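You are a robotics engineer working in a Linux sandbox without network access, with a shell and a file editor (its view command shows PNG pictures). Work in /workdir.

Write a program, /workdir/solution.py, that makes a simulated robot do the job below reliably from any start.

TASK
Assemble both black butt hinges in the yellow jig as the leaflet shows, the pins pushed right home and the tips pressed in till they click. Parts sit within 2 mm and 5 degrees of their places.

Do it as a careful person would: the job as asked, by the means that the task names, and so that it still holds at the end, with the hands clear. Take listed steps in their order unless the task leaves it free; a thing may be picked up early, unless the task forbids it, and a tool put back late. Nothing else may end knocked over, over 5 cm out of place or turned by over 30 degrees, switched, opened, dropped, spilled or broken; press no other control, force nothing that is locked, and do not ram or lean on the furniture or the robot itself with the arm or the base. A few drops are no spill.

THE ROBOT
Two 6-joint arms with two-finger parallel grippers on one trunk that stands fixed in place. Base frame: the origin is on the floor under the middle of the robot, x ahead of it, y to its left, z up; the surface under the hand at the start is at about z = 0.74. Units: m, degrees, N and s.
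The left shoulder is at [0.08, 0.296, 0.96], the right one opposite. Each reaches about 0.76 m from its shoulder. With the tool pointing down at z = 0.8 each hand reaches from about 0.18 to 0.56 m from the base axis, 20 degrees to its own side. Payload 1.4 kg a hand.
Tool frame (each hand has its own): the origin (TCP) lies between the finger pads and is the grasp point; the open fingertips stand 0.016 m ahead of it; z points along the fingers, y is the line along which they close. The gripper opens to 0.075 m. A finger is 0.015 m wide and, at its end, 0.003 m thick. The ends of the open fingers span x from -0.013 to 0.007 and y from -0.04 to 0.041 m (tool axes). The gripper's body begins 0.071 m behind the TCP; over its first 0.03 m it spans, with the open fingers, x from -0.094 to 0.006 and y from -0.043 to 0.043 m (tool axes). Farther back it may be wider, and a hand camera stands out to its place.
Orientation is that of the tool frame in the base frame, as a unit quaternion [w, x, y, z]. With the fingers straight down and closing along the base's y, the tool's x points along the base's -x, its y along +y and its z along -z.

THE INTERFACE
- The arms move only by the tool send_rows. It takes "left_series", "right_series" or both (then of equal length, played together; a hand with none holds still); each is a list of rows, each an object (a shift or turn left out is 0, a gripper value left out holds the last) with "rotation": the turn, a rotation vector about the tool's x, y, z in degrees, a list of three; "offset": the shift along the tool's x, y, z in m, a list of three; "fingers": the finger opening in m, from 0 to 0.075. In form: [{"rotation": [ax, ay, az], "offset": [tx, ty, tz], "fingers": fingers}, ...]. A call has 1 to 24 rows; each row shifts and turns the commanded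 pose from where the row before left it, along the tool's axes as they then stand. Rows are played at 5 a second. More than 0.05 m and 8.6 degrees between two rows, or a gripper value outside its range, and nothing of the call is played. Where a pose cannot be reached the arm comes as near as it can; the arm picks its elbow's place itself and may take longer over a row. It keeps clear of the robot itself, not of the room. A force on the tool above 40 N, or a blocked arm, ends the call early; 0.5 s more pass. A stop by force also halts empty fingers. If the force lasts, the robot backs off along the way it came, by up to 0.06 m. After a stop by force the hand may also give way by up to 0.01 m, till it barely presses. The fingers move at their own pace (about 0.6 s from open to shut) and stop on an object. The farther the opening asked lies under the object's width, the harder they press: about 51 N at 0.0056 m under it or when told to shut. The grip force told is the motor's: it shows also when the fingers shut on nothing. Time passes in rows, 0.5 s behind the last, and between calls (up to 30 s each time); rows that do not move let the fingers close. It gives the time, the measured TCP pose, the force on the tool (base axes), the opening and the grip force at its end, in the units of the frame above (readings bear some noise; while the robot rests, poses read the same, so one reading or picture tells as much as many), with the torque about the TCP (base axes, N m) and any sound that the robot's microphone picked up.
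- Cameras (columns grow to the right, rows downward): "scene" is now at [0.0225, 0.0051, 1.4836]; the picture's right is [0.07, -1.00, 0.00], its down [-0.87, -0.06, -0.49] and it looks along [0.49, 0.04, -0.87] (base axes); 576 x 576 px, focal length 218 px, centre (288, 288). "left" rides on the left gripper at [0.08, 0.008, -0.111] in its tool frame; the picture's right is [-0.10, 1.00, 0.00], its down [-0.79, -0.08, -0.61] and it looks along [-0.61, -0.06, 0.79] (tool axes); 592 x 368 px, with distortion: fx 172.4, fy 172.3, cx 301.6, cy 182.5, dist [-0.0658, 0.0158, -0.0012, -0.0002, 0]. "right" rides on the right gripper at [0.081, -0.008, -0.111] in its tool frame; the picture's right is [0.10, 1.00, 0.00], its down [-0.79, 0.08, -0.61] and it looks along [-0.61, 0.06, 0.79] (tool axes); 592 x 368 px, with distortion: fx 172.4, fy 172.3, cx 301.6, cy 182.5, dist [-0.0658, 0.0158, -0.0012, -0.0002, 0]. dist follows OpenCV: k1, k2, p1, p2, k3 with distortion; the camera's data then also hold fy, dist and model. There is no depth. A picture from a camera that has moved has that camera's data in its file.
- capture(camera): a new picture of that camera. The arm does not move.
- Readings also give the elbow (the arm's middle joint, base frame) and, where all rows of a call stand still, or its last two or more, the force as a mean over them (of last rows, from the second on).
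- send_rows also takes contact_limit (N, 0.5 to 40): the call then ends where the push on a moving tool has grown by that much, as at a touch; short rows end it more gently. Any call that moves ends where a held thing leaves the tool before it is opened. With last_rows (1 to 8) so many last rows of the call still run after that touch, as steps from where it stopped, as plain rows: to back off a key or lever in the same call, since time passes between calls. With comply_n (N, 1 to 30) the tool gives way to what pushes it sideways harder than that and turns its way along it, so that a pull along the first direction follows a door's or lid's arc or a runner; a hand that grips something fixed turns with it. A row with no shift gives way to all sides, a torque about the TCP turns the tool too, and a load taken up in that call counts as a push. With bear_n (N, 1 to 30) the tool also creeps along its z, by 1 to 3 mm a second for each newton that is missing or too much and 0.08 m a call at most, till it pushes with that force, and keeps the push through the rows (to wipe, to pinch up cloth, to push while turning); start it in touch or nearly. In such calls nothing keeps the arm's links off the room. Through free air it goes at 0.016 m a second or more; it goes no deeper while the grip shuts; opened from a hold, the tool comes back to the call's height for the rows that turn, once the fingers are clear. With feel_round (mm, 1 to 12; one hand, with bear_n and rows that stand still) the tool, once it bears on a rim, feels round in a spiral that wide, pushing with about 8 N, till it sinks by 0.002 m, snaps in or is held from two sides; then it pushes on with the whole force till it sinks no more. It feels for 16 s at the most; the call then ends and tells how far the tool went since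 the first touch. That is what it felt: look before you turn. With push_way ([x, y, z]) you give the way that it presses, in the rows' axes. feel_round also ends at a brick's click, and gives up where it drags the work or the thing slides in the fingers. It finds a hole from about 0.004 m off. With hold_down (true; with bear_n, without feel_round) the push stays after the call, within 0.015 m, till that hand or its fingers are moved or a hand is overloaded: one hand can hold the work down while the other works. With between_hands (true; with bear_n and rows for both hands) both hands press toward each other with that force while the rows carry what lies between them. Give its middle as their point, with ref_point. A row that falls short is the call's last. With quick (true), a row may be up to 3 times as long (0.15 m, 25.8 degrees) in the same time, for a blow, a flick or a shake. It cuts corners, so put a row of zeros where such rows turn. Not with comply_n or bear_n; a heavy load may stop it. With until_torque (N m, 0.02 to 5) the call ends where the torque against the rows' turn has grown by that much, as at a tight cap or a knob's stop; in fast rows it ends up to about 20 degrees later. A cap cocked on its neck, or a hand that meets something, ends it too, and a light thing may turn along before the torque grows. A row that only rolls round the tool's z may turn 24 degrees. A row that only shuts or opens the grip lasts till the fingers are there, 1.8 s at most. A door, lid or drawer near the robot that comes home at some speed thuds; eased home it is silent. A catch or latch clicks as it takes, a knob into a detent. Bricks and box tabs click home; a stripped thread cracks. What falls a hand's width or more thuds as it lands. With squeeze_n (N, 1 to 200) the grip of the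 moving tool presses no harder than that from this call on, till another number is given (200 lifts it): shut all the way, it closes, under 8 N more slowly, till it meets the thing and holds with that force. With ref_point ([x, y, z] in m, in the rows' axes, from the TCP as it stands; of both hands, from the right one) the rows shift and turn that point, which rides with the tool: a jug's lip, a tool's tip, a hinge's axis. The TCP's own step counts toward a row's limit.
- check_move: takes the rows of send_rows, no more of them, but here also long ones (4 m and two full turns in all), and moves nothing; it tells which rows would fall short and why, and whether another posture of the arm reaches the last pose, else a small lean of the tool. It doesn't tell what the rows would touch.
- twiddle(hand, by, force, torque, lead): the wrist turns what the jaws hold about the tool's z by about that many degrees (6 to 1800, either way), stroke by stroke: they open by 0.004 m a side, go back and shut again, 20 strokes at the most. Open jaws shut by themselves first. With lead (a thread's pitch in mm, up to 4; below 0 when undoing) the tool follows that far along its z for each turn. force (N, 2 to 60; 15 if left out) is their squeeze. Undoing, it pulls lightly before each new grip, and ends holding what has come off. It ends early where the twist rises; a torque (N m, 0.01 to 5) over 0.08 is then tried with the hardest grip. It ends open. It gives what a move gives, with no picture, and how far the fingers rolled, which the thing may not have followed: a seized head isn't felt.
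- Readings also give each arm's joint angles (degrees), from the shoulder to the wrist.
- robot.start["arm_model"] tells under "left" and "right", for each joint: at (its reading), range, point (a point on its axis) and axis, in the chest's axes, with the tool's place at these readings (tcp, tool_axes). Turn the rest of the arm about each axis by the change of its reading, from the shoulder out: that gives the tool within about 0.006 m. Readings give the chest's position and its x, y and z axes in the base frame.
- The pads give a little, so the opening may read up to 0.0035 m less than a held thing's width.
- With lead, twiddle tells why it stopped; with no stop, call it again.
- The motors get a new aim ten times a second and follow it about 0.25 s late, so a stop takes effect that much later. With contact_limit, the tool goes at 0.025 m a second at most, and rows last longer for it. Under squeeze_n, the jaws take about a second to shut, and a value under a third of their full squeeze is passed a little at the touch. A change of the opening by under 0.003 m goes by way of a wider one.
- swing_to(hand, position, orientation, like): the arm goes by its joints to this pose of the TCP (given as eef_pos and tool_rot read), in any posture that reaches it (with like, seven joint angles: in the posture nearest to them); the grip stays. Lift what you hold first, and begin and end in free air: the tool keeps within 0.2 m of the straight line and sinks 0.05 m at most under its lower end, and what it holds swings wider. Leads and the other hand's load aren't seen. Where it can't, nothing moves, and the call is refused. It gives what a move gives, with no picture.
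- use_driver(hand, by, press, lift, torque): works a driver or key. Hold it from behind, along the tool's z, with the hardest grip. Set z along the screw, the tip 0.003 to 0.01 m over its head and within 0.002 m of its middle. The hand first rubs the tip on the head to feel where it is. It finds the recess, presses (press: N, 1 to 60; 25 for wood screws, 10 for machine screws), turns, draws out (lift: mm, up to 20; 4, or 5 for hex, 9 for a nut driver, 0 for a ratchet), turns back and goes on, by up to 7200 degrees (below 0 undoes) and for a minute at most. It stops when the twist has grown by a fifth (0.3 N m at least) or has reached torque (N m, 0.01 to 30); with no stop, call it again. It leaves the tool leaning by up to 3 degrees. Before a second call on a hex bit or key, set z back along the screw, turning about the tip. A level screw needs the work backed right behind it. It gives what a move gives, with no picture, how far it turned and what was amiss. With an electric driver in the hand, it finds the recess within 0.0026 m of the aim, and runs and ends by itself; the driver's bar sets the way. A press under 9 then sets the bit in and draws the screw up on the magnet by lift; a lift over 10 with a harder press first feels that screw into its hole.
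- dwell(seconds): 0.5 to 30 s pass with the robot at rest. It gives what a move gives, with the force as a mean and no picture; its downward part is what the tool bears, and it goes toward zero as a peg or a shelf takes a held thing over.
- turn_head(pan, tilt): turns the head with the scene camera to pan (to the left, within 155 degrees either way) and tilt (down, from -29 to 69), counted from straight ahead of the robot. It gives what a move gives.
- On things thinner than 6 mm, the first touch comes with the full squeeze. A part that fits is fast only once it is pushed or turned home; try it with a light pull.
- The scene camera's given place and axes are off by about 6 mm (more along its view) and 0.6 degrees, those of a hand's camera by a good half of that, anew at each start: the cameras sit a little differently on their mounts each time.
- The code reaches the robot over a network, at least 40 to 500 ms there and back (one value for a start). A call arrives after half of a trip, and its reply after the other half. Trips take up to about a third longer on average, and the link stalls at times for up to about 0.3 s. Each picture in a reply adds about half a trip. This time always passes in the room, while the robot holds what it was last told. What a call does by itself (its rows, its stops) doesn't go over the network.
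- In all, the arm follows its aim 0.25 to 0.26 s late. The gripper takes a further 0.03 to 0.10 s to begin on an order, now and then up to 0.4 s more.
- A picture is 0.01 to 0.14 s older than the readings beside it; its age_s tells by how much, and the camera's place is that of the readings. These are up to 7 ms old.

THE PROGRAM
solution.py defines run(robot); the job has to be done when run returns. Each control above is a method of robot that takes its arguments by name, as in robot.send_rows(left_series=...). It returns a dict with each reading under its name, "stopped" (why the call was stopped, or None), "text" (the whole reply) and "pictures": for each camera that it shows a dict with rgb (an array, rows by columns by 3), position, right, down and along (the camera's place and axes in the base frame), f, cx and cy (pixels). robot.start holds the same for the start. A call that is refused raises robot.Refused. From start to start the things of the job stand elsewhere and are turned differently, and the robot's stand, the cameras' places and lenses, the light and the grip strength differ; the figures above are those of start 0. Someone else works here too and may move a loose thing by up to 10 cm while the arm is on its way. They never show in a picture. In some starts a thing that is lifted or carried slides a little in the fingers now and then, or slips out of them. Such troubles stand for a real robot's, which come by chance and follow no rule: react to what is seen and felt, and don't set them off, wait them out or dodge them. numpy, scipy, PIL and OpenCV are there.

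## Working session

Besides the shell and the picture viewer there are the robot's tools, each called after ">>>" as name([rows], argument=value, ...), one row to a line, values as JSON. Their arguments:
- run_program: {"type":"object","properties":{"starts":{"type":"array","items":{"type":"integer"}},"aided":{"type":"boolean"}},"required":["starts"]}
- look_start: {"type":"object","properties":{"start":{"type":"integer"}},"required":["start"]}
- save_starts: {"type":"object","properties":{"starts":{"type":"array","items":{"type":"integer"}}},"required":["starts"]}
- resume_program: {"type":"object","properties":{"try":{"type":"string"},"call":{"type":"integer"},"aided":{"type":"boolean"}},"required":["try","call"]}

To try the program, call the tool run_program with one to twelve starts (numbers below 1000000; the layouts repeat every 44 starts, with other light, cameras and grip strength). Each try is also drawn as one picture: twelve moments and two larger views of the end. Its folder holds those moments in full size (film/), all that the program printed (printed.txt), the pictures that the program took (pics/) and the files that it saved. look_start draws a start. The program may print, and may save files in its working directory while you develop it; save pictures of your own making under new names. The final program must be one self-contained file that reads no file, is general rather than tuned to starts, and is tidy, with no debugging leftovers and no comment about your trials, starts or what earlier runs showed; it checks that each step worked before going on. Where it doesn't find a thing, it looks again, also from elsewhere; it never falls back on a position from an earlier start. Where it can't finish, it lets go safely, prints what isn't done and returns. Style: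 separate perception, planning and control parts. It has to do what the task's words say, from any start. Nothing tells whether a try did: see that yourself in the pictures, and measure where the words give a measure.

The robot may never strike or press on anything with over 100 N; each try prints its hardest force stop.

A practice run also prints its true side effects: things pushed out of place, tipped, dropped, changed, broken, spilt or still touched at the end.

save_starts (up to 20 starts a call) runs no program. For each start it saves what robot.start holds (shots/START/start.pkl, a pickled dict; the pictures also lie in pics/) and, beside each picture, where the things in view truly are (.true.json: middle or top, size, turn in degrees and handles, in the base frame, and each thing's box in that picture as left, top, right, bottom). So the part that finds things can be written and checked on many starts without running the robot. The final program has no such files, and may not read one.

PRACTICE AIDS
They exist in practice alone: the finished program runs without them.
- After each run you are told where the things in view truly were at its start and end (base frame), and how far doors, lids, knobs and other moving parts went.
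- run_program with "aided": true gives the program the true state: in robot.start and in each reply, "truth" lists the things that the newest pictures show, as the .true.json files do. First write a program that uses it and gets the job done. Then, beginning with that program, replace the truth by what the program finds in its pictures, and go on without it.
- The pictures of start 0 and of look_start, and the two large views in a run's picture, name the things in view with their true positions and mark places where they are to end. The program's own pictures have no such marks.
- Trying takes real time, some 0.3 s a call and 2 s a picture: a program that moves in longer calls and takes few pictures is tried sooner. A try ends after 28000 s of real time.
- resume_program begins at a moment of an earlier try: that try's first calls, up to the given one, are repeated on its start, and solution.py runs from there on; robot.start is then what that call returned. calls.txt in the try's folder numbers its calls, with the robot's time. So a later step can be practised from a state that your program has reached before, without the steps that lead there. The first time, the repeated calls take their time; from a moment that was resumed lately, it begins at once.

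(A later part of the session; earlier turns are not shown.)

```bash
cd /workdir; cat > /tmp/list.py <<'E'
import json,pickle,glob
for s in range(48):
    th={}
    for c in ['scene','left','right']:
        for t in json.load(open(f'shots/{s}/pics/000_{c}.true.json'))['things']:
            th[(t['name'],tuple(t['centre']))]=t
    d=pickle.load(open(f'shots/{s}/start.pkl','rb'))
    out=[]
    for k in sorted(th):
        t=th[k]
        out.append(f"{t['name'][:8].replace(' ','_')}({t['centre'][0]:.3f},{t['centre'][1]:.3f},{t['centre'][2]:.3f},{t['yaw']:.0f})")
    print(s,' '.join(out), d['chest position'])
E
python3 /tmp/list.py
```

```text
0 button_t(0.315,0.240,0.763,90) button_t(0.315,0.296,0.763,90) button-h(0.431,-0.302,0.764,10) button-h(0.479,-0.302,0.764,10) leaflet(0.720,0.146,0.873,-89) three-kn(0.497,0.263,0.764,8) three-kn(0.497,0.397,0.764,8) two-knuc(0.414,0.263,0.764,179) two-knuc(0.414,0.397,0.764,179) [0.0, 0.0, 0.96]
1 button_t(0.315,0.140,0.763,90) button_t(0.315,0.196,0.763,90) button-h(0.431,-0.402,0.764,10) button-h(0.479,-0.402,0.764,10) three-kn(0.497,0.163,0.764,8) three-kn(0.497,0.297,0.764,8) two-knuc(0.414,0.163,0.764,179) two-knuc(0.414,0.297,0.764,179) [-0.0, -0.0, 0.96]
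2 button_t(0.315,0.240,0.763,90) button_t(0.315,0.296,0.763,90) button-h(0.431,-0.302,0.764,10) button-h(0.479,-0.302,0.764,10) leaflet(0.673,0.111,0.873,-90) three-kn(0.497,0.263,0.764,8) three-kn(0.497,0.397,0.764,8) two-knuc(0.414,0.397,0.764,179) two-knuc(0.427,0.263,0.764,-179) [-0.0001, 0.0, 0.9601]
3 button_t(0.315,0.240,0.763,90) button_t(0.315,0.296,0.763,90) button-h(0.431,-0.302,0.764,10) button-h(0.479,-0.302,0.764,10) leaflet(0.696,0.025,0.873,-83) three-kn(0.497,0.263,0.764,8) three-kn(0.497,0.397,0.764,8) two-knuc(0.414,0.263,0.764,179) two-knuc(0.414,0.397,0.764,179) [0.0, -0.0, 0.96]
4 button_t(0.315,0.290,0.763,90) button_t(0.315,0.346,0.763,90) button-h(0.431,-0.252,0.764,10) button-h(0.479,-0.252,0.764,10) three-kn(0.497,0.313,0.764,8) three-kn(0.497,0.447,0.764,8) two-knuc(0.414,0.313,0.764,179) two-knuc(0.414,0.447,0.764,179) [0.0001, -0.0003, 0.9601]
5 button_t(0.415,0.240,0.763,90) button_t(0.415,0.296,0.763,90) button-h(0.531,-0.302,0.764,10) button-h(0.579,-0.302,0.764,10) three-kn(0.597,0.263,0.764,8) three-kn(0.597,0.397,0.764,8) two-knuc(0.514,0.263,0.764,179) two-knuc(0.514,0.397,0.764,179) [-0.0001, 0.0001, 0.9599]
6 button_t(0.365,0.240,0.763,90) button_t(0.365,0.296,0.763,90) button-h(0.481,-0.302,0.764,10) button-h(0.529,-0.302,0.764,10) leaflet(0.724,0.115,0.873,-80) three-kn(0.547,0.263,0.764,8) three-kn(0.547,0.397,0.764,8) two-knuc(0.464,0.263,0.764,179) two-knuc(0.465,0.396,0.764,-180) [0.0001, -0.0, 0.96]
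7 button_t(0.415,0.240,0.763,90) button_t(0.415,0.296,0.763,90) button-h(0.531,-0.302,0.764,10) button-h(0.579,-0.302,0.764,10) three-kn(0.597,0.263,0.764,8) three-kn(0.597,0.397,0.764,8) two-knuc(0.514,0.263,0.764,179) two-knuc(0.514,0.397,0.764,179) [0.0001, -0.0001, 0.96]
8 button_t(0.365,0.240,0.763,90) button_t(0.365,0.296,0.763,90) button-h(0.481,-0.302,0.764,10) button-h(0.529,-0.302,0.764,10) three-kn(0.547,0.263,0.764,8) three-kn(0.547,0.397,0.764,8) two-knuc(0.464,0.263,0.764,179) two-knuc(0.464,0.397,0.764,179) [-0.0002, -0.0, 0.9599]
9 button_t(0.415,0.290,0.763,90) button_t(0.415,0.346,0.763,90) button-h(0.531,-0.252,0.764,10) button-h(0.579,-0.252,0.764,10) three-kn(0.597,0.313,0.764,8) three-kn(0.597,0.447,0.764,8) two-knuc(0.514,0.313,0.764,179) two-knuc(0.514,0.447,0.764,179) [0.0001, -0.0001, 0.96]
10 button_t(0.365,0.140,0.763,90) button_t(0.365,0.196,0.763,90) button-h(0.481,-0.402,0.764,10) button-h(0.529,-0.402,0.764,10) three-kn(0.547,0.163,0.764,8) three-kn(0.547,0.297,0.764,8) two-knuc(0.464,0.163,0.764,179) two-knuc(0.464,0.297,0.764,179) [0.0, 0.0002, 0.9601]
11 button_t(0.315,0.190,0.763,90) button_t(0.315,0.246,0.763,90) button-h(0.431,-0.352,0.764,10) button-h(0.479,-0.352,0.764,10) leaflet(0.689,-0.118,0.873,-86) three-kn(0.497,0.213,0.764,8) three-kn(0.497,0.347,0.764,8) two-knuc(0.414,0.213,0.764,179) two-knuc(0.428,0.348,0.764,-180) [-0.0, -0.0001, 0.96]
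12 button_t(0.265,0.140,0.763,90) button_t(0.265,0.196,0.763,90) button-h(0.381,-0.402,0.764,10) button-h(0.429,-0.402,0.764,10) leaflet(0.660,-0.096,0.873,-86) three-kn(0.435,0.163,0.764,8) three-kn(0.447,0.297,0.764,8) two-knuc(0.364,0.163,0.764,179) two-knuc(0.364,0.297,0.764,179) [0.0001, 0.0, 0.9598]
13 button_t(0.415,0.190,0.763,90) button_t(0.415,0.246,0.763,90) button-h(0.531,-0.352,0.764,10) button-h(0.579,-0.352,0.764,10) three-kn(0.597,0.213,0.764,8) three-kn(0.597,0.347,0.764,8) two-knuc(0.514,0.213,0.764,179) two-knuc(0.514,0.347,0.764,179) [-0.0002, -0.0001, 0.9599]
14 button_t(0.315,0.140,0.763,90) button_t(0.315,0.196,0.763,90) button-h(0.431,-0.402,0.764,10) button-h(0.479,-0.402,0.764,10) leaflet(0.691,-0.067,0.873,-97) three-kn(0.497,0.163,0.764,8) three-kn(0.497,0.297,0.764,8) two-knuc(0.414,0.163,0.764,179) two-knuc(0.414,0.297,0.764,179) [-0.0, 0.0, 0.9601]
15 button_t(0.315,0.190,0.763,90) button_t(0.315,0.246,0.763,90) button-h(0.431,-0.352,0.764,10) button-h(0.479,-0.352,0.764,10) three-kn(0.494,0.213,0.764,9) three-kn(0.497,0.347,0.764,8) two-knuc(0.414,0.213,0.764,179) two-knuc(0.414,0.347,0.764,179) [-0.0001, 0.0001, 0.96]
16 button_t(0.365,0.190,0.763,90) button_t(0.365,0.246,0.763,90) button-h(0.481,-0.352,0.764,10) button-h(0.529,-0.352,0.764,10) three-kn(0.547,0.213,0.764,8) three-kn(0.547,0.347,0.764,8) two-knuc(0.464,0.213,0.764,179) two-knuc(0.467,0.348,0.764,176) [0.0002, 0.0001, 0.96]
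17 button_t(0.415,0.090,0.763,90) button_t(0.415,0.146,0.763,90) button-h(0.531,-0.452,0.764,10) button-h(0.579,-0.452,0.764,10) three-kn(0.581,0.113,0.764,9) three-kn(0.597,0.247,0.764,8) two-knuc(0.514,0.113,0.764,179) two-knuc(0.514,0.247,0.764,179) [0.0001, 0.0, 0.96]
18 button_t(0.315,0.190,0.763,90) button_t(0.315,0.246,0.763,90) button-h(0.431,-0.352,0.764,10) button-h(0.479,-0.352,0.764,10) leaflet(0.703,-0.003,0.873,-96) three-kn(0.489,0.213,0.764,8) three-kn(0.497,0.347,0.764,8) two-knuc(0.414,0.213,0.764,179) two-knuc(0.414,0.347,0.764,179) [-0.0, 0.0002, 0.9601]
19 button_t(0.315,0.240,0.763,90) button_t(0.315,0.296,0.763,90) button-h(0.431,-0.302,0.764,10) button-h(0.479,-0.302,0.764,10) three-kn(0.497,0.263,0.764,8) three-kn(0.497,0.397,0.764,8) two-knuc(0.414,0.263,0.764,179) two-knuc(0.414,0.397,0.764,179) [0.0, -0.0002, 0.9601]
20 button_t(0.315,0.190,0.763,90) button_t(0.315,0.246,0.763,90) button-h(0.431,-0.352,0.764,10) button-h(0.479,-0.352,0.764,10) leaflet(0.678,0.032,0.873,-83) three-kn(0.497,0.213,0.764,8) three-kn(0.497,0.347,0.764,8) two-knuc(0.414,0.213,0.764,179) two-knuc(0.414,0.347,0.764,179) [0.0001, -0.0, 0.9598]
21 button_t(0.315,0.190,0.763,90) button_t(0.315,0.246,0.763,90) button-h(0.431,-0.352,0.764,10) button-h(0.479,-0.352,0.764,10) three-kn(0.497,0.213,0.764,8) three-kn(0.497,0.347,0.764,8) two-knuc(0.414,0.213,0.764,179) two-knuc(0.414,0.347,0.764,179) [-0.0001, 0.0001, 0.9601]
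22 button_t(0.315,0.290,0.763,90) button_t(0.315,0.346,0.763,90) button-h(0.431,-0.252,0.764,10) button-h(0.479,-0.252,0.764,10) leaflet(0.689,0.061,0.873,-100) three-kn(0.497,0.313,0.764,8) three-kn(0.497,0.447,0.764,8) two-knuc(0.408,0.314,0.764,180) two-knuc(0.414,0.447,0.764,179) [0.0001, 0.0001, 0.96]
23 button_t(0.415,0.190,0.763,90) button_t(0.415,0.246,0.763,90) button-h(0.531,-0.352,0.764,10) button-h(0.579,-0.352,0.764,10) three-kn(0.597,0.213,0.764,8) three-kn(0.597,0.347,0.764,8) two-knuc(0.514,0.213,0.764,179) two-knuc(0.514,0.347,0.764,179) [-0.0, 0.0002, 0.96]
24 button_t(0.365,0.140,0.763,90) button_t(0.365,0.196,0.763,90) button-h(0.481,-0.402,0.764,10) button-h(0.529,-0.402,0.764,10) three-kn(0.528,0.161,0.764,6) three-kn(0.547,0.297,0.764,8) two-knuc(0.464,0.163,0.764,179) two-knuc(0.464,0.297,0.764,179) [0.0, -0.0001, 0.9601]
25 button_t(0.415,0.140,0.763,90) button_t(0.415,0.196,0.763,90) button-h(0.531,-0.402,0.764,10) button-h(0.579,-0.402,0.764,10) three-kn(0.597,0.163,0.764,8) three-kn(0.597,0.297,0.764,8) two-knuc(0.514,0.163,0.764,179) two-knuc(0.514,0.297,0.764,179) [-0.0, -0.0002, 0.96]
26 button_t(0.415,0.240,0.763,90) button_t(0.415,0.296,0.763,90) button-h(0.531,-0.302,0.764,10) button-h(0.579,-0.302,0.764,10) three-kn(0.597,0.263,0.764,8) three-kn(0.597,0.397,0.764,8) two-knuc(0.514,0.397,0.764,179) two-knuc(0.522,0.262,0.764,180) [0.0, -0.0, 0.9598]
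27 button_t(0.315,0.240,0.763,90) button_t(0.315,0.296,0.763,90) button-h(0.431,-0.302,0.764,10) button-h(0.479,-0.302,0.764,10) leaflet(0.685,0.031,0.873,-91) three-kn(0.497,0.263,0.764,8) three-kn(0.497,0.397,0.764,8) two-knuc(0.414,0.263,0.764,179) two-knuc(0.414,0.397,0.764,179) [0.0001, 0.0001, 0.9599]
28 button_t(0.315,0.290,0.763,90) button_t(0.315,0.346,0.763,90) button-h(0.431,-0.252,0.764,10) button-h(0.479,-0.252,0.764,10) three-kn(0.497,0.313,0.764,8) three-kn(0.497,0.447,0.764,8) two-knuc(0.414,0.313,0.764,179) two-knuc(0.414,0.447,0.764,179) [0.0002, -0.0002, 0.9601]
29 button_t(0.415,0.140,0.763,90) button_t(0.415,0.196,0.763,90) button-h(0.531,-0.402,0.764,10) button-h(0.579,-0.402,0.764,10) three-kn(0.597,0.163,0.764,8) three-kn(0.597,0.297,0.764,8) two-knuc(0.514,0.163,0.764,179) two-knuc(0.514,0.297,0.764,179) [0.0001, 0.0001, 0.9601]
30 button_t(0.315,0.240,0.763,90) button_t(0.315,0.296,0.763,90) button-h(0.431,-0.302,0.764,10) button-h(0.479,-0.302,0.764,10) leaflet(0.681,-0.050,0.873,-89) three-kn(0.497,0.263,0.764,8) three-kn(0.497,0.397,0.764,8) two-knuc(0.414,0.263,0.764,179) two-knuc(0.414,0.397,0.764,179) [0.0002, -0.0, 0.96]
31 button_t(0.415,0.240,0.763,90) button_t(0.415,0.296,0.763,90) button-h(0.531,-0.302,0.764,10) button-h(0.579,-0.302,0.764,10) three-kn(0.597,0.263,0.764,8) three-kn(0.597,0.397,0.764,8) two-knuc(0.514,0.397,0.764,179) two-knuc(0.518,0.264,0.764,180) [0.0001, 0.0001, 0.9599]
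32 button_t(0.315,0.190,0.763,90) button_t(0.315,0.246,0.763,90) button-h(0.431,-0.352,0.764,10) button-h(0.479,-0.352,0.764,10) three-kn(0.497,0.213,0.764,8) three-kn(0.497,0.347,0.764,8) two-knuc(0.414,0.213,0.764,179) two-knuc(0.414,0.347,0.764,179) [-0.0, -0.0001, 0.96]
33 button_t(0.415,0.240,0.763,90) button_t(0.415,0.296,0.763,90) button-h(0.531,-0.302,0.764,10) button-h(0.579,-0.302,0.764,10) three-kn(0.597,0.263,0.764,8) three-kn(0.597,0.397,0.764,8) two-knuc(0.514,0.263,0.764,179) two-knuc(0.514,0.397,0.764,179) [0.0002, -0.0001, 0.9601]
34 button_t(0.265,0.240,0.763,90) button_t(0.265,0.296,0.763,90) button-h(0.381,-0.302,0.764,10) button-h(0.429,-0.302,0.764,10) leaflet(0.635,0.031,0.873,-100) three-kn(0.447,0.263,0.764,8) three-kn(0.447,0.397,0.764,8) two-knuc(0.364,0.263,0.764,179) two-knuc(0.364,0.397,0.764,179) [-0.0, 0.0001, 0.9601]
35 button_t(0.265,0.140,0.763,90) button_t(0.265,0.196,0.763,90) button-h(0.381,-0.402,0.764,10) button-h(0.429,-0.402,0.764,10) leaflet(0.663,0.023,0.873,-91) three-kn(0.447,0.163,0.764,8) three-kn(0.447,0.297,0.764,8) two-knuc(0.364,0.163,0.764,179) two-knuc(0.364,0.297,0.764,179) [0.0, 0.0001, 0.9599]
36 button_t(0.315,0.140,0.763,90) button_t(0.315,0.196,0.763,90) button-h(0.431,-0.402,0.764,10) button-h(0.479,-0.402,0.764,10) leaflet(0.680,-0.017,0.873,-79) three-kn(0.497,0.163,0.764,8) three-kn(0.497,0.297,0.764,8) two-knuc(0.414,0.163,0.764,179) two-knuc(0.414,0.297,0.764,179) [-0.0001, 0.0, 0.9602]
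37 button_t(0.265,0.290,0.763,90) button_t(0.265,0.346,0.763,90) button-h(0.381,-0.252,0.764,10) button-h(0.429,-0.252,0.764,10) leaflet(0.647,0.011,0.873,-86) three-kn(0.447,0.313,0.764,8) three-kn(0.447,0.447,0.764,8) two-knuc(0.364,0.313,0.764,179) two-knuc(0.364,0.447,0.764,179) [-0.0, -0.0, 0.96]
38 button_t(0.415,0.140,0.763,90) button_t(0.415,0.196,0.763,90) button-h(0.531,-0.402,0.764,10) button-h(0.579,-0.402,0.764,10) three-kn(0.597,0.163,0.764,8) three-kn(0.597,0.297,0.764,8) two-knuc(0.514,0.163,0.764,179) two-knuc(0.514,0.297,0.764,179) [0.0, -0.0001, 0.9602]
39 button_t(0.265,0.090,0.763,90) button_t(0.265,0.146,0.763,90) button-h(0.381,-0.452,0.764,10) button-h(0.429,-0.452,0.764,10) leaflet(0.637,0.010,0.873,-81) three-kn(0.447,0.113,0.764,8) three-kn(0.447,0.247,0.764,8) two-knuc(0.364,0.113,0.764,179) two-knuc(0.364,0.247,0.764,179) [-0.0002, -0.0001, 0.96]
40 button_t(0.315,0.090,0.763,90) button_t(0.315,0.146,0.763,90) button-h(0.431,-0.452,0.764,10) button-h(0.479,-0.452,0.764,10) leaflet(0.679,-0.149,0.873,-88) three-kn(0.497,0.113,0.764,8) three-kn(0.497,0.247,0.764,8) two-knuc(0.414,0.113,0.764,179) two-knuc(0.414,0.247,0.764,179) [-0.0, 0.0001, 0.9602]
41 button_t(0.415,0.140,0.763,90) button_t(0.415,0.196,0.763,90) button-h(0.531,-0.402,0.764,10) button-h(0.579,-0.402,0.764,10) three-kn(0.597,0.163,0.764,8) three-kn(0.597,0.297,0.764,8) two-knuc(0.514,0.163,0.764,179) two-knuc(0.516,0.298,0.764,178) [-0.0001, 0.0, 0.96]
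42 button_t(0.415,0.140,0.763,90) button_t(0.415,0.196,0.763,90) button-h(0.531,-0.402,0.764,10) button-h(0.579,-0.402,0.764,10) three-kn(0.597,0.163,0.764,8) three-kn(0.597,0.297,0.764,8) two-knuc(0.514,0.163,0.764,179) two-knuc(0.514,0.297,0.764,179) [0.0001, 0.0001, 0.9601]
43 button_t(0.315,0.140,0.763,90) button_t(0.315,0.196,0.763,90) button-h(0.431,-0.402,0.764,10) button-h(0.479,-0.402,0.764,10) leaflet(0.692,-0.048,0.873,-93) three-kn(0.497,0.163,0.764,8) three-kn(0.497,0.297,0.764,8) two-knuc(0.414,0.163,0.764,179) two-knuc(0.414,0.297,0.764,179) [-0.0, 0.0001, 0.96]
44 button_t(0.315,0.240,0.763,90) button_t(0.315,0.296,0.763,90) button-h(0.431,-0.302,0.764,10) button-h(0.479,-0.302,0.764,10) three-kn(0.497,0.263,0.764,8) three-kn(0.497,0.397,0.764,8) two-knuc(0.414,0.263,0.764,179) two-knuc(0.414,0.397,0.764,179) [0.0, 0.0, 0.96]
45 button_t(0.315,0.140,0.763,90) button_t(0.315,0.196,0.763,90) button-h(0.431,-0.402,0.764,10) button-h(0.479,-0.402,0.764,10) leaflet(0.699,-0.095,0.873,-87) three-kn(0.497,0.163,0.764,8) three-kn(0.497,0.297,0.764,8) two-knuc(0.414,0.163,0.764,179) two-knuc(0.414,0.297,0.764,179) [-0.0001, 0.0002, 0.96]
46 button_t(0.315,0.240,0.763,90) button_t(0.315,0.296,0.763,90) button-h(0.431,-0.302,0.764,10) button-h(0.479,-0.302,0.764,10) leaflet(0.673,0.111,0.873,-90) three-kn(0.497,0.263,0.764,8) three-kn(0.497,0.397,0.764,8) two-knuc(0.414,0.397,0.764,179) two-knuc(0.427,0.263,0.764,-179) [-0.0, 0.0, 0.9601]
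47 button_t(0.315,0.240,0.763,90) button_t(0.315,0.296,0.763,90) button-h(0.431,-0.302,0.764,10) button-h(0.479,-0.302,0.764,10) leaflet(0.696,0.025,0.873,-83) three-kn(0.497,0.263,0.764,8) three-kn(0.497,0.397,0.764,8) two-knuc(0.414,0.263,0.764,179) two-knuc(0.414,0.397,0.764,179) [-0.0001, -0.0, 0.9599]
```

```bash
mkdir -p /workdir/dev; cd /workdir; cat > solution.py <<'E'
import numpy as np, pickle
from scipy.spatial.transform import Rotation as Rot
DOWN=np.array([[-1,0,0],[0,1,0],[0,0,-1.]])
def quat(R):
    x,y,z,w=Rot.from_matrix(R).as_quat(); return [float(w),float(x),float(y),float(z)]
def ori(yaw=0,pitch=0):
    return Rot.from_euler('z',yaw,degrees=True).as_matrix()@Rot.from_euler('y',-pitch,degrees=True).as_matrix()@DOWN
def run(robot):
    def go(h,p,R):
        try:
            r=robot.swing_to(hand=h,position=list(p),orientation=quat(R))
            print(h,p,'->',r[h+'_eef_pos'],r[h+'_tool_rot'],r[h+'_joint angles'],r['stopped'],r['t'],list(r['pictures']))
        except robot.Refused as e:
            print('refused',h,p,e); return
        r=robot.capture(camera=h)
    go('right',(0.3,-0.35,0.95),ori())
    for y in (0.27,0.146,0.03):
        go('left',(0.60,y,1.00),ori(0,45))
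        go('left',(0.58,y,0.93),ori(0,45))
    go('left',(0.45,0.33,0.88),ori(0,0))
    go('left',(0.35,0.27,0.84),ori(0,0))
    go('left',(0.45,0.0,0.88),ori(0,0))
    go('left',(0.50,0.0,0.85),ori(0,-20))
    go('left',(0.35,0.3,0.95),ori(0,0))
    go('right',(0.49,-0.30,0.84),ori(0,0))
    r=robot.send_rows(right_series=[{'offset':[0,0,-0.02]}]*3)
    print(r['text']); print(list(r['pictures']))
    r=robot.capture(camera='scene')
    print(r['text'])
    print(robot.check_move(right_series=[{'offset':[0,0,-0.5]}]))
E
```

```text
(no output)
```

>>> run_program(starts=[0], aided=true)

```text
start 0: the program ran to its end; ended at 16 s after 26 calls; force stops 0; side effects: none; picture: runs/005_start0/film.png
truly, at the start (base frame, m): three-knuckle leaf middle [0.497, 0.397, 0.764], turned 8.0 degrees; two-knuckle leaf middle [0.414, 0.397, 0.764], turned 179.0 degrees; button-head pin middle [0.431, -0.302, 0.764], turned 10.0 degrees; three-knuckle leaf middle [0.497, 0.263, 0.764], turned 8.0 degrees; two-knuckle leaf middle [0.414, 0.263, 0.764], turned 179.0 degrees; button-head pin middle [0.479, -0.302, 0.764], turned 10.0 degrees; button tip middle [0.315, 0.296, 0.763], turned 90.0 degrees; button tip middle [0.315, 0.24, 0.763], turned 90.0 degrees; leaflet middle [0.72, 0.146, 0.873], turned -89.0 degrees
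truly, at the end (base frame, m): three-knuckle leaf middle [0.497, 0.397, 0.764], turned 8.0 degrees; two-knuckle leaf middle [0.414, 0.397, 0.764], turned 179.0 degrees; button-head pin middle [0.431, -0.302, 0.764], turned 10.0 degrees; three-knuckle leaf middle [0.497, 0.263, 0.764], turned 8.0 degrees; two-knuckle leaf middle [0.414, 0.263, 0.764], turned 179.0 degrees; button-head pin middle [0.479, -0.302, 0.764], turned 10.0 degrees; button tip middle [0.315, 0.296, 0.763], turned 90.0 degrees; button tip middle [0.315, 0.24, 0.763], turned 90.0 degrees; leaflet middle [0.72, 0.146, 0.873], turned -89.0 degrees
15.8
left_eef_pos: [0.35, 0.2998, 0.9491]
left_tool_rot: [0.0, -0.002, 1.0, 0.002]
left_force: [-0.7, -0.5, -0.2]
left_torque: [0.02, -0.01, 0.0]
left_finger_gap: 0.0751
left_finger_force: 0.0
left_joint angles: [0.1, 13.8, 0.0, 96.0, 70.1, 90.2, 0.3]
left_elbow: [0.1441, 0.3015, 1.2168]
right_eef_pos: [0.489, -0.3014, 0.8967]
right_tool_rot: [-0.002, -0.003, 1.0, -0.003]
right_force: [-1.8, -0.4, -1.5]
right_torque: [0.02, -0.01, -0.03]
right_finger_gap: 0.0748
right_finger_force: 0.1
right_joint angles: [0.0, 50.0, 0.0, 52.1, 78.2, 90.4, -0.2]
right_elbow: [0.2822, -0.2989, 1.132]
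right joints allow a turn about the tool's z of: [120.0, -120.0]
chest position: [0.0, 0.0, 0.96]
chest axes: [[1.0, 0.0, 0.0], [0.0, 1.0, 0.0], [0.0, 0.0, 1.0]]
head pan, tilt: [4.2, 60.7]
[]
taken
{'stopped': None, 'text': 'right hand would fall short: row 1 (row 1: joint 4 at its end (1 is at the shoulder); short by 0.465 m and 0.0 degrees; no clear posture reaches the last pose from here)', 'right hand would fall short': 'row 1 (row 1: joint 4 at its end (1 is at the shoulder); short by 0.465 m and 0.0 degrees; no clear posture reaches the last pose from here)', 'truth': [{'name': 'three-knuckle leaf', 'centre': [0.497, 0.397, 0.764], 'size': [0.013, 0.052, 0.1], 'yaw': 8.0, 'tilt': 90, 'foot_top_z': [0.758, 0.771]}, {'name': 'two-knuckle leaf', 'centre': [0.414, 0.397, 0.764], 'size': [0.013, 0.042, 0.1], 'yaw': 179.0, 'tilt': 90, 'foot_top_z': [0.758, 0.771]}, {'name': 'button-head pin', 'centre': [0.431, -0.302, 0.764], 'size': [0.013, 0.013, 0.109], 'yaw': 10.0, 'tilt': 90, 'foot_top_z': [0.758, 0.771]}, {'name': 'three-knuckle leaf', 'centre': [0.497, 0.263, 0.764], 'size': [0.013, 0.052, 0.1], 'yaw': 8.0, 'tilt': 90, 'foot_top_z': [0.758, 0.771]}, {'name': 'two-knuckle leaf', 'centre': [0.414, 0.263, 0.764], 'size': [0.013, 0.042, 0.1], 'yaw': 179.0, 'tilt': 90, 'foot_top_z': [0.758, 0.771]}, {'name': 'button-head pin', 'centre': [0.479, -0.302, 0.764], 'size': [0.013, 0.013, 0.109], 'yaw': 10.0, 'tilt': 90, 'foot_top_z': [0.758, 0.771]}, {'name': 'button tip', 'centre': [0.315, 0.296, 0.763], 'size': [0.013, 0.013, 0.023], 'yaw': 90.0, 'tilt': 90, 'foot_top_z': [0.757, 0.77]}, {'name': 'button tip', 'centre': [0.315, 0.24, 0.763], 'size': [0.013, 0.013, 0.023], 'yaw': 90.0, 'tilt': 90, 'foot_top_z': [0.757, 0.77]}, {'name': 'leaflet', 'centre': [0.72, 0.146, 0.873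], 'size': [0.42, 0.193, 0.265], 'yaw': -89.0, 'tilt': 0, 'foot_top_z': [0.74, 1.005]}], 'pictures': {}}
```

```bash
cd /workdir/runs/005_start0; ls . pics film; head -c 2500 printed.txt; cat calls.txt
```

```text
.:
calls.txt
film
film.png
pics
printed.txt
solution.py

film:
00_0s.png
01_0s.png
02_6s.png
03_6s.png
04_6s.png
05_11s.png
06_11s.png
07_16s.png
08_16s.png
09_16s.png
10_16s.png
11_16s.png

pics:
000_left.json
000_left.png
000_right.json
000_right.png
000_scene.json
000_scene.png
002_right.json
002_right.png
004_left.json
004_left.png
006_left.json
006_left.png
009_left.json
009_left.png
011_left.json
011_left.png
014_left.json
014_left.png
016_left.json
016_left.png
019_left.json
019_left.png
023_left.json
023_left.png
025_right.json
025_right.png
027_scene.json
027_scene.png
right (0.3, -0.35, 0.95) -> [0.3005, -0.3518, 0.9496] [0.0, -0.001, 1.0, -0.006] [-9.9, 4.1, 0.0, 107.3, 68.5, 90.7, -10.0] None 1.4 []
left (0.6, 0.27, 1.0) -> [0.5999, 0.2678, 1.0032] [0.385, -0.001, 0.923, -0.002] [4.0, 29.3, 0.0, 71.4, 34.1, 92.7, 3.0] None 2.8 []
left (0.58, 0.27, 0.93) -> [0.5808, 0.2687, 0.9274] [0.379, 0.0, 0.925, 0.0] [4.1, 27.2, 0.0, 91.6, 16.7, 92.8, 2.9] None 4.1 []
left (0.6, 0.146, 1.0) -> [0.5994, 0.1453, 1.0005] [0.383, 0.003, 0.924, -0.002] [18.8, 36.5, 0.0, 60.3, 39.7, 102.9, 13.3] None 5.5 []
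left (0.58, 0.146, 0.93) -> [0.5806, 0.1471, 0.927] [0.379, 0.001, 0.926, 0.0] [19.4, 33.1, 0.0, 82.3, 21.8, 103.4, 13.9] None 6.8 []
refused left (0.6, 0.03, 1.0) it found no way there; nothing moved
left (0.58, 0.03, 0.93) -> [0.5789, 0.0281, 0.931] [0.383, 0.003, 0.924, -0.003] [32.1, 45.9, 0.0, 59.6, 33.9, 111.6, 23.6] None 8.3 []
left (0.45, 0.33, 0.88) -> [0.4511, 0.3339, 0.8798] [0.001, -0.004, 1.0, 0.004] [-4.3, 39.4, 0.0, 74.4, 66.1, 90.5, -3.9] None 9.8 []
left (0.35, 0.27, 0.84) -> [0.3513, 0.2703, 0.8394] [-0.002, -0.002, 1.0, 0.001] [5.1, 21.9, 0.0, 111.7, 46.6, 90.1, 5.2] None 11.3 []
refused left (0.45, 0.0, 0.88) it found no way there; nothing moved
refused left (0.5, 0.0, 0.85) it found no way there; nothing moved
left (0.35, 0.3, 0.95) -> [0.3498, 0.2991, 0.9488] [0.0, -0.002, 1.0, 0.002] [0.2, 13.8, 0.0, 96.1, 70.1, 90.2, 0.4] None 12.8 []
right (0.49, -0.3, 0.84) -> [0.4905, -0.3015, 0.8392] [0.003, -0.002, 1.0, -0.004] [0.0, 51.0, 0.0, 63.4, 65.3, 90.4, -0.3] None 14.4 []
t: 15.8
left_eef_pos: [0.35, 0.2998, 0.9491]
left_tool_rot: [0.0, -0.002, 1.0, 0.002]
left_force: [-0.7, -0.5, -0.2]
left_torque: [0.02, -0.01, 0.0]
left_finger_gap: 0.0751
left_finger_force: 0.0
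left_joint angles: [0.1, 13.8, 0.0, 96.0, 70.1, 90.2, 0.3]
left_elbow: [0.1441, 0.3015, 1.2168]
right_eef_pos: [0.489, -0.3014, 0.8967]
right_tool_rot: [-0.002, -0.003, 1.0, -0.003]
right_force: [-1.8, -0.4, -1.5]
right_torque: [0.02, -0.01, -0.03]
right_finger_gap: 0.0748
right_finger_force: 0.1
right_joint angles: [0.0, 50.0, 0.0, 52.1, 78.2, 90.4, -0.2]
right_elbow: [0.2822, -0.2989, 1.132]
right joints allow a turn about the tool's z of: [120.0, -120.0]
chest position: [0.0, 0.0, 0.96]
chest axes: [[1.0, 0.0, 0.0], [0.0, 1.0, 0.0], [0.0, 0.0, 1.0]]
head pan, tilt: [4.2, 60.7]
[]
taken
{'stopped': None, 'text': 'right hand would fall short: row 1 (row 1: joint 4 at its end (1 is at the shoulder); short by 0.465 m and 0.0 degrees; no clear posture re1 1.4 s swing_to
2 1.6 s capture
3 2.8 s swing_to
4 3.0 s capture
5 4.1 s swing_to
6 4.2 s capture
7 5.5 s swing_to
8 5.7 s capture
9 6.8 s swing_to
10 7.0 s capture
11 8.3 s swing_to
12 8.4 s capture
13 9.8 s swing_to
14 9.9 s capture
15 11.3 s swing_to
16 11.4 s capture
17 12.8 s swing_to
18 12.9 s capture
19 14.4 s swing_to
20 14.5 s capture
21 15.8 s send_rows
22 15.9 s capture
23 16.1 s check_move
```

View /workdir/runs/005_start0/film.png

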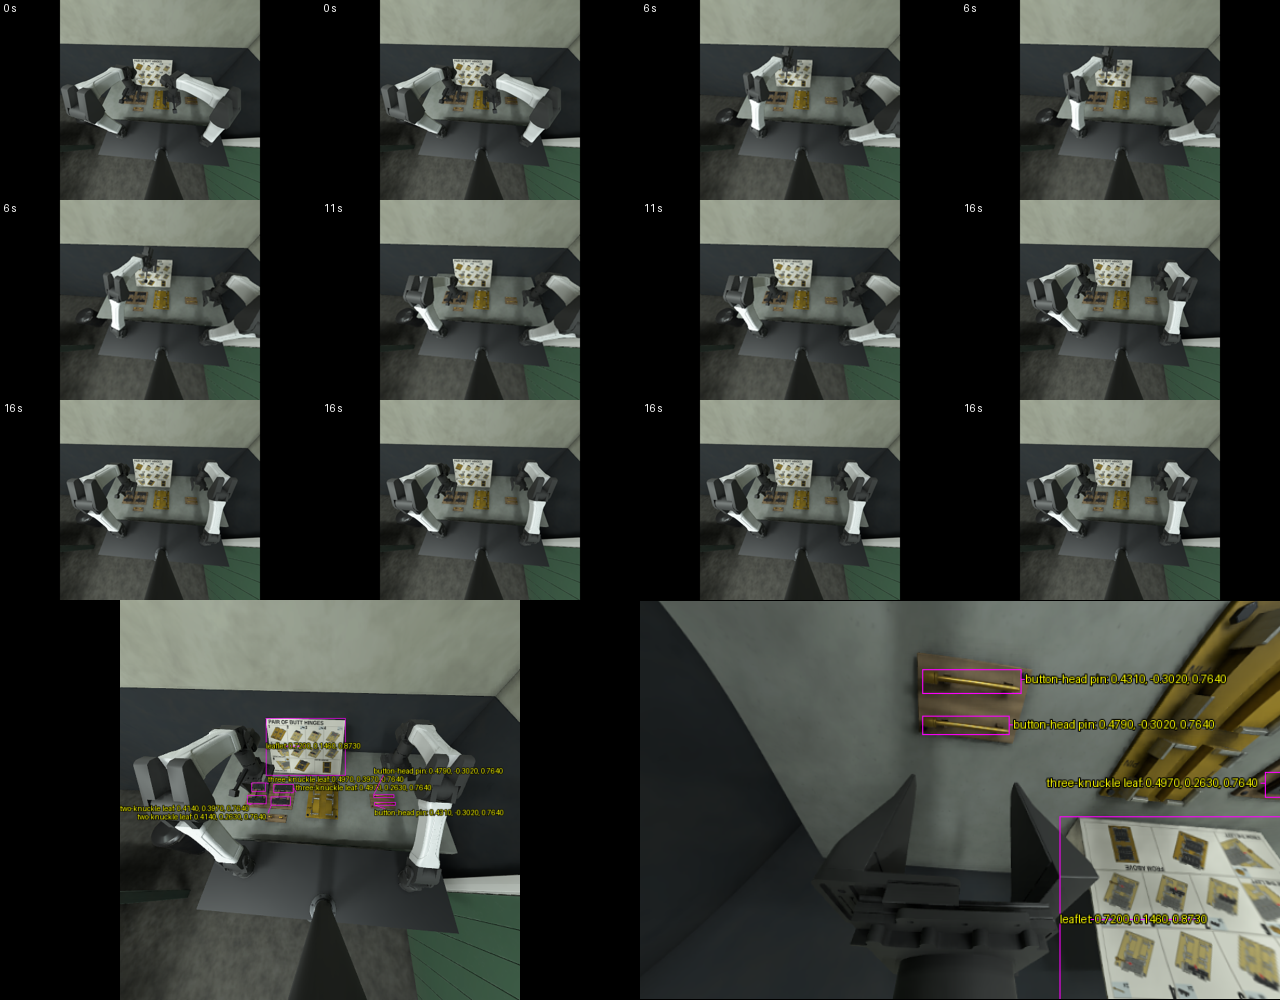

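```bash
cd /workdir; cat > dev/mont.py <<'E'
import sys, cv2, numpy as np
# usage: mont.py out scale cols [crop x0,y0,x1,y1 | -] [rot|norot] files...
out=sys.argv[1]; sc=float(sys.argv[2]); cols=int(sys.argv[3]); crop=sys.argv[4]; rot=sys.argv[5]
ims=[]
for f in sys.argv[6:]:
    im=cv2.imread(f)
    if crop!='-':
        x0,y0,x1,y1=map(int,crop.split(',')); im=im[y0:y1,x0:x1]
    if 'g' in rot: im=(255*(im/255.)**0.6).astype(np.uint8)
    if rot.startswith('rot'): im=im[::-1,::-1]
    im=cv2.resize(im,None,fx=sc,fy=sc,interpolation=cv2.INTER_CUBIC)
    cv2.putText(im,f.split('/')[-1][:-4],(3,14),0,0.45,(0,255,255),1)
    ims.append(im)
while len(ims)%cols: ims.append(np.zeros_like(ims[0]))
cv2.imwrite(out,np.vstack([np.hstack(ims[i:i+cols]) for i in range(0,len(ims),cols)]))
E
P=runs/005_start0/pics; python3 dev/mont.py /tmp/a.png 1.3 2 - rot $P/004_left.png $P/006_left.png $P/009_left.png $P/011_left.png $P/014_left.png $P/016_left.png
```

```text
(no output)
```

View /tmp/a.png

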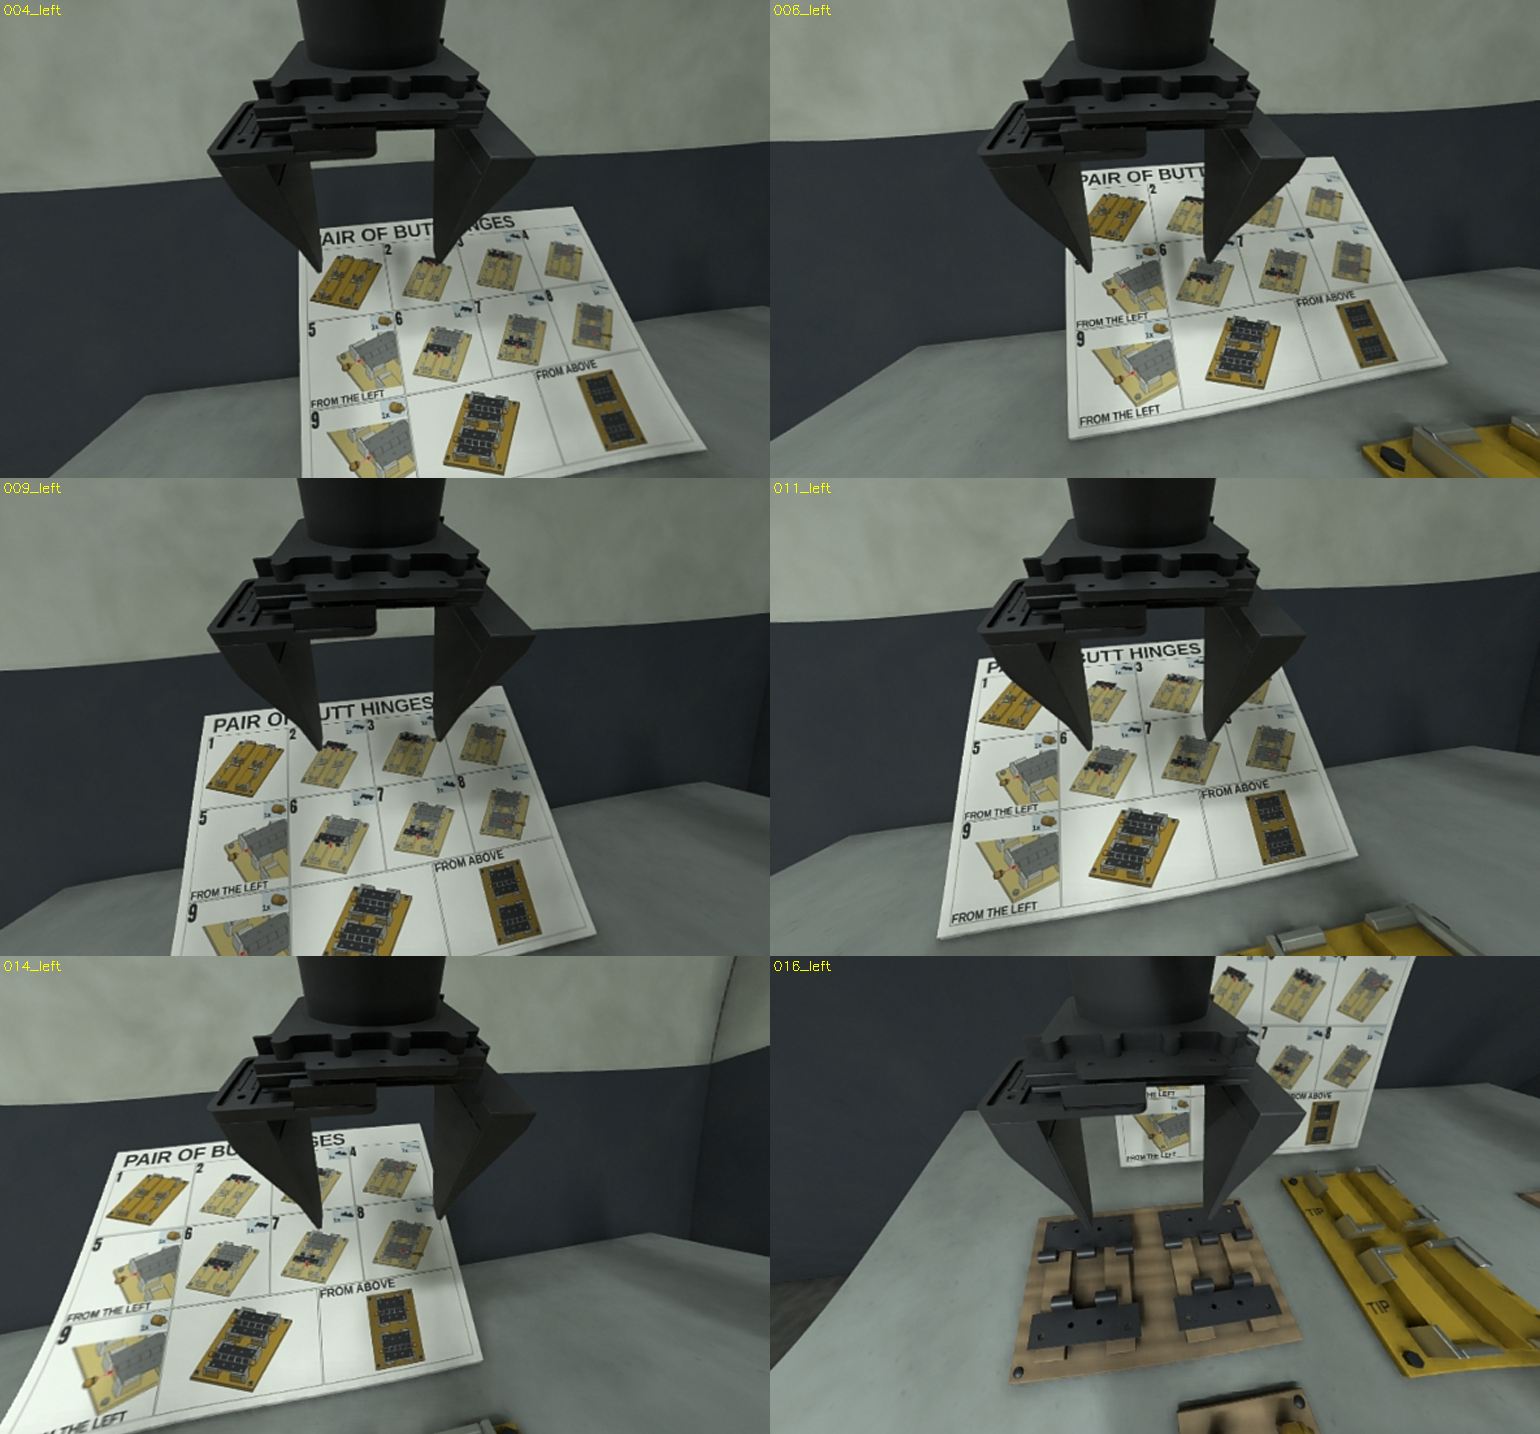

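```bash
cd /workdir; cat > solution.py <<'E'
import numpy as np, pickle
from scipy.spatial.transform import Rotation as Rot
DOWN=np.array([[-1,0,0],[0,1,0],[0,0,-1.]])
def quat(R):
    x,y,z,w=Rot.from_matrix(R).as_quat(); return [float(w),float(x),float(y),float(z)]
def ori(yaw=0,pitch=0):
    return Rot.from_euler('z',yaw,degrees=True).as_matrix()@Rot.from_euler('y',-pitch,degrees=True).as_matrix()@DOWN
def run(robot):
    def go(h,p,R,cap=True):
        try:
            r=robot.swing_to(hand=h,position=list(p),orientation=quat(R))
            print(h,p,'->',r[h+'_eef_pos'],r[h+'_tool_rot'],r[h+'_joint angles'],r['stopped'],r['t'],list(r['pictures']))
        except robot.Refused as e:
            print('refused',h,p,e); return
        if cap: r=robot.capture(camera=h)
    go('right',(0.3,-0.35,0.95),ori(),False)
    for y in (0.26,0.16,0.06):
        go('left',(0.745,y,1.0),ori(0,65))
        go('left',(0.685,y,0.91),ori(0,65))
    go('left',(0.63,0.1,0.82),ori(0,55))
    go('left',(0.35,0.3,0.95),ori(0,0),False)
    go('left',(0.45,0.1,0.85),ori(-30,0))
    go('left',(0.50,0.0,0.82),ori(-30,20))
    go('left',(0.40,0.0,0.82),ori(0,0))
    go('left',(0.35,0.0,0.82),ori(0,0))
    go('left',(0.35,0.0,0.80),ori(0,30))
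    go('left',(0.55,0.0,0.81),ori(0,30))
    go('left',(0.45,0.0,0.81),ori(0,30))
    go('left',(0.45,0.05,0.81),ori(-80,20))
    go('left',(0.35,0.05,0.81),ori(-80,20))
E
```

```text
(no output)
```

>>> run_program(starts=[0])

```text
start 0: the program ran to its end; ended at 25 s after 33 calls; force stops 0; side effects: none; picture: runs/006_start0/film.png
truly, at the start (base frame, m): three-knuckle leaf middle [0.497, 0.397, 0.764], turned 8.0 degrees; two-knuckle leaf middle [0.414, 0.397, 0.764], turned 179.0 degrees; button-head pin middle [0.431, -0.302, 0.764], turned 10.0 degrees; three-knuckle leaf middle [0.497, 0.263, 0.764], turned 8.0 degrees; two-knuckle leaf middle [0.414, 0.263, 0.764], turned 179.0 degrees; button-head pin middle [0.479, -0.302, 0.764], turned 10.0 degrees; button tip middle [0.315, 0.296, 0.763], turned 90.0 degrees; button tip middle [0.315, 0.24, 0.763], turned 90.0 degrees; leaflet middle [0.72, 0.146, 0.873], turned -89.0 degrees
truly, at the end (base frame, m): two-knuckle leaf middle [0.414, 0.397, 0.764], turned 179.0 degrees; button-head pin middle [0.431, -0.302, 0.764], turned 10.0 degrees; two-knuckle leaf middle [0.414, 0.263, 0.764], turned 179.0 degrees; button-head pin middle [0.479, -0.302, 0.764], turned 10.0 degrees; button tip middle [0.315, 0.24, 0.763], turned 90.0 degrees; leaflet middle [0.735, 0.141, 0.873], turned -91.0 degrees
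right (0.3, -0.35, 0.95) -> [0.3005, -0.3518, 0.9496] [0.0, -0.001, 1.0, -0.006] [-9.9, 4.1, 0.0, 107.3, 68.5, 90.7, -10.0] None 1.4 []
left (0.745, 0.26, 1.0) -> [0.7437, 0.2587, 1.0019] [0.537, 0.0, 0.843, -0.004] [4.1, 54.7, 0.0, 42.0, 18.3, 93.3, 1.9] None 3.0 []
left (0.685, 0.26, 0.91) -> [0.6839, 0.261, 0.9006] [0.529, 0.002, 0.849, 0.002] [4.5, 43.2, 0.0, 85.6, -12.5, 94.1, 1.7] None 4.5 []
left (0.745, 0.16, 1.0) -> [0.7428, 0.1598, 0.9865] [0.526, 0.005, 0.851, 0.002] [14.3, 68.6, 0.0, 17.1, 31.6, 102.7, 5.9] None 6.4 []
left (0.685, 0.16, 0.91) -> [0.6879, 0.1604, 0.9103] [0.538, 0.001, 0.843, 0.0] [15.7, 46.7, 0.0, 77.7, -8.7, 104.2, 6.7] None 8.1 []
refused left (0.745, 0.06, 1.0) it found no way there; nothing moved
left (0.685, 0.06, 0.91) -> [0.6835, 0.0568, 0.914] [0.54, 0.003, 0.842, -0.003] [26.2, 54.6, 0.0, 62.0, 0.4, 113.3, 11.5] None 9.5 []
left (0.63, 0.1, 0.82) -> [0.6286, 0.1012, 0.8111] [0.456, 0.003, 0.89, 0.005] [23.5, 52.0, 0.0, 83.4, -7.3, 109.2, 13.7] None 10.8 []
left (0.35, 0.3, 0.95) -> [0.3489, 0.2992, 0.9506] [-0.003, 0.001, 1.0, 0.001] [0.2, 14.0, 0.0, 95.6, 70.8, 90.1, 0.1] None 12.4 []
left (0.45, 0.1, 0.85) -> [0.4493, 0.0962, 0.8479] [0.002, 0.261, 0.965, -0.002] [27.9, 53.3, 0.0, 57.1, 69.3, 89.9, -2.5] None 13.7 []
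left (0.5, 0.0, 0.82) -> [0.5006, -0.0001, 0.822] [0.171, 0.257, 0.95, -0.047] [34.4, 57.2, 0.0, 55.8, 46.7, 91.4, 3.9] None 14.9 []
left (0.4, 0.0, 0.82) -> [0.3997, 0.0014, 0.8155] [-0.002, 0.0, 1.0, 0.004] [38.0, 56.7, 0.0, 58.4, 65.4, 90.2, 38.0] None 16.1 []
left (0.35, 0.0, 0.82) -> [0.3503, 0.0008, 0.8176] [0.0, 0.001, 1.0, 0.003] [41.9, 46.6, 0.0, 76.6, 57.1, 90.2, 41.8] None 17.4 []
left (0.35, 0.0, 0.8) -> [0.3506, -0.0007, 0.798] [0.256, 0.0, 0.967, 0.001] [50.7, 32.3, 0.0, 107.8, 20.2, 112.6, 46.7] None 18.8 []
left (0.55, 0.0, 0.81) -> [0.5521, 0.001, 0.8134] [0.262, -0.004, 0.965, -0.001] [33.8, 62.6, 0.0, 49.3, 42.1, 106.4, 30.5] None 20.5 []
left (0.45, 0.0, 0.81) -> [0.4501, -0.0016, 0.8079] [0.255, 0.001, 0.967, 0.0] [41.1, 43.7, 0.0, 85.7, 27.4, 108.9, 36.9] None 22.0 []
left (0.45, 0.05, 0.81) -> [0.4507, 0.0499, 0.8118] [0.134, 0.634, 0.754, -0.109] [31.3, 43.7, 0.0, 82.5, 40.3, 75.3, -47.1] None 23.6 []
left (0.35, 0.05, 0.81) -> [0.3502, 0.0485, 0.8082] [0.131, 0.634, 0.754, -0.113] [39.3, 28.2, 0.0, 109.7, 26.9, 76.9, -39.1] None 25.0 []
```

```bash
cd /workdir; P=runs/006_start0/pics; ls $P/*.png | tr '\n' ' '; F=($(ls $P/*_left.png | tail -n +2)); python3 dev/mont.py /tmp/a.png 2 2 100,0,500,220 rotg ${F[@]:0:6}; python3 dev/mont.py /tmp/b.png 1.3 2 0,0,592,260 rotg ${F[@]:6:10}
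```

```text
runs/006_start0/pics/000_left.png runs/006_start0/pics/000_right.png runs/006_start0/pics/000_scene.png runs/006_start0/pics/003_left.png runs/006_start0/pics/005_left.png runs/006_start0/pics/008_left.png runs/006_start0/pics/010_left.png runs/006_start0/pics/013_left.png runs/006_start0/pics/015_left.png runs/006_start0/pics/019_left.png runs/006_start0/pics/021_left.png runs/006_start0/pics/023_left.png runs/006_start0/pics/025_left.png runs/006_start0/pics/028_left.png runs/006_start0/pics/030_left.png runs/006_start0/pics/032_left.png runs/006_start0/pics/035_left.png runs/006_start0/pics/037_left.png 
```

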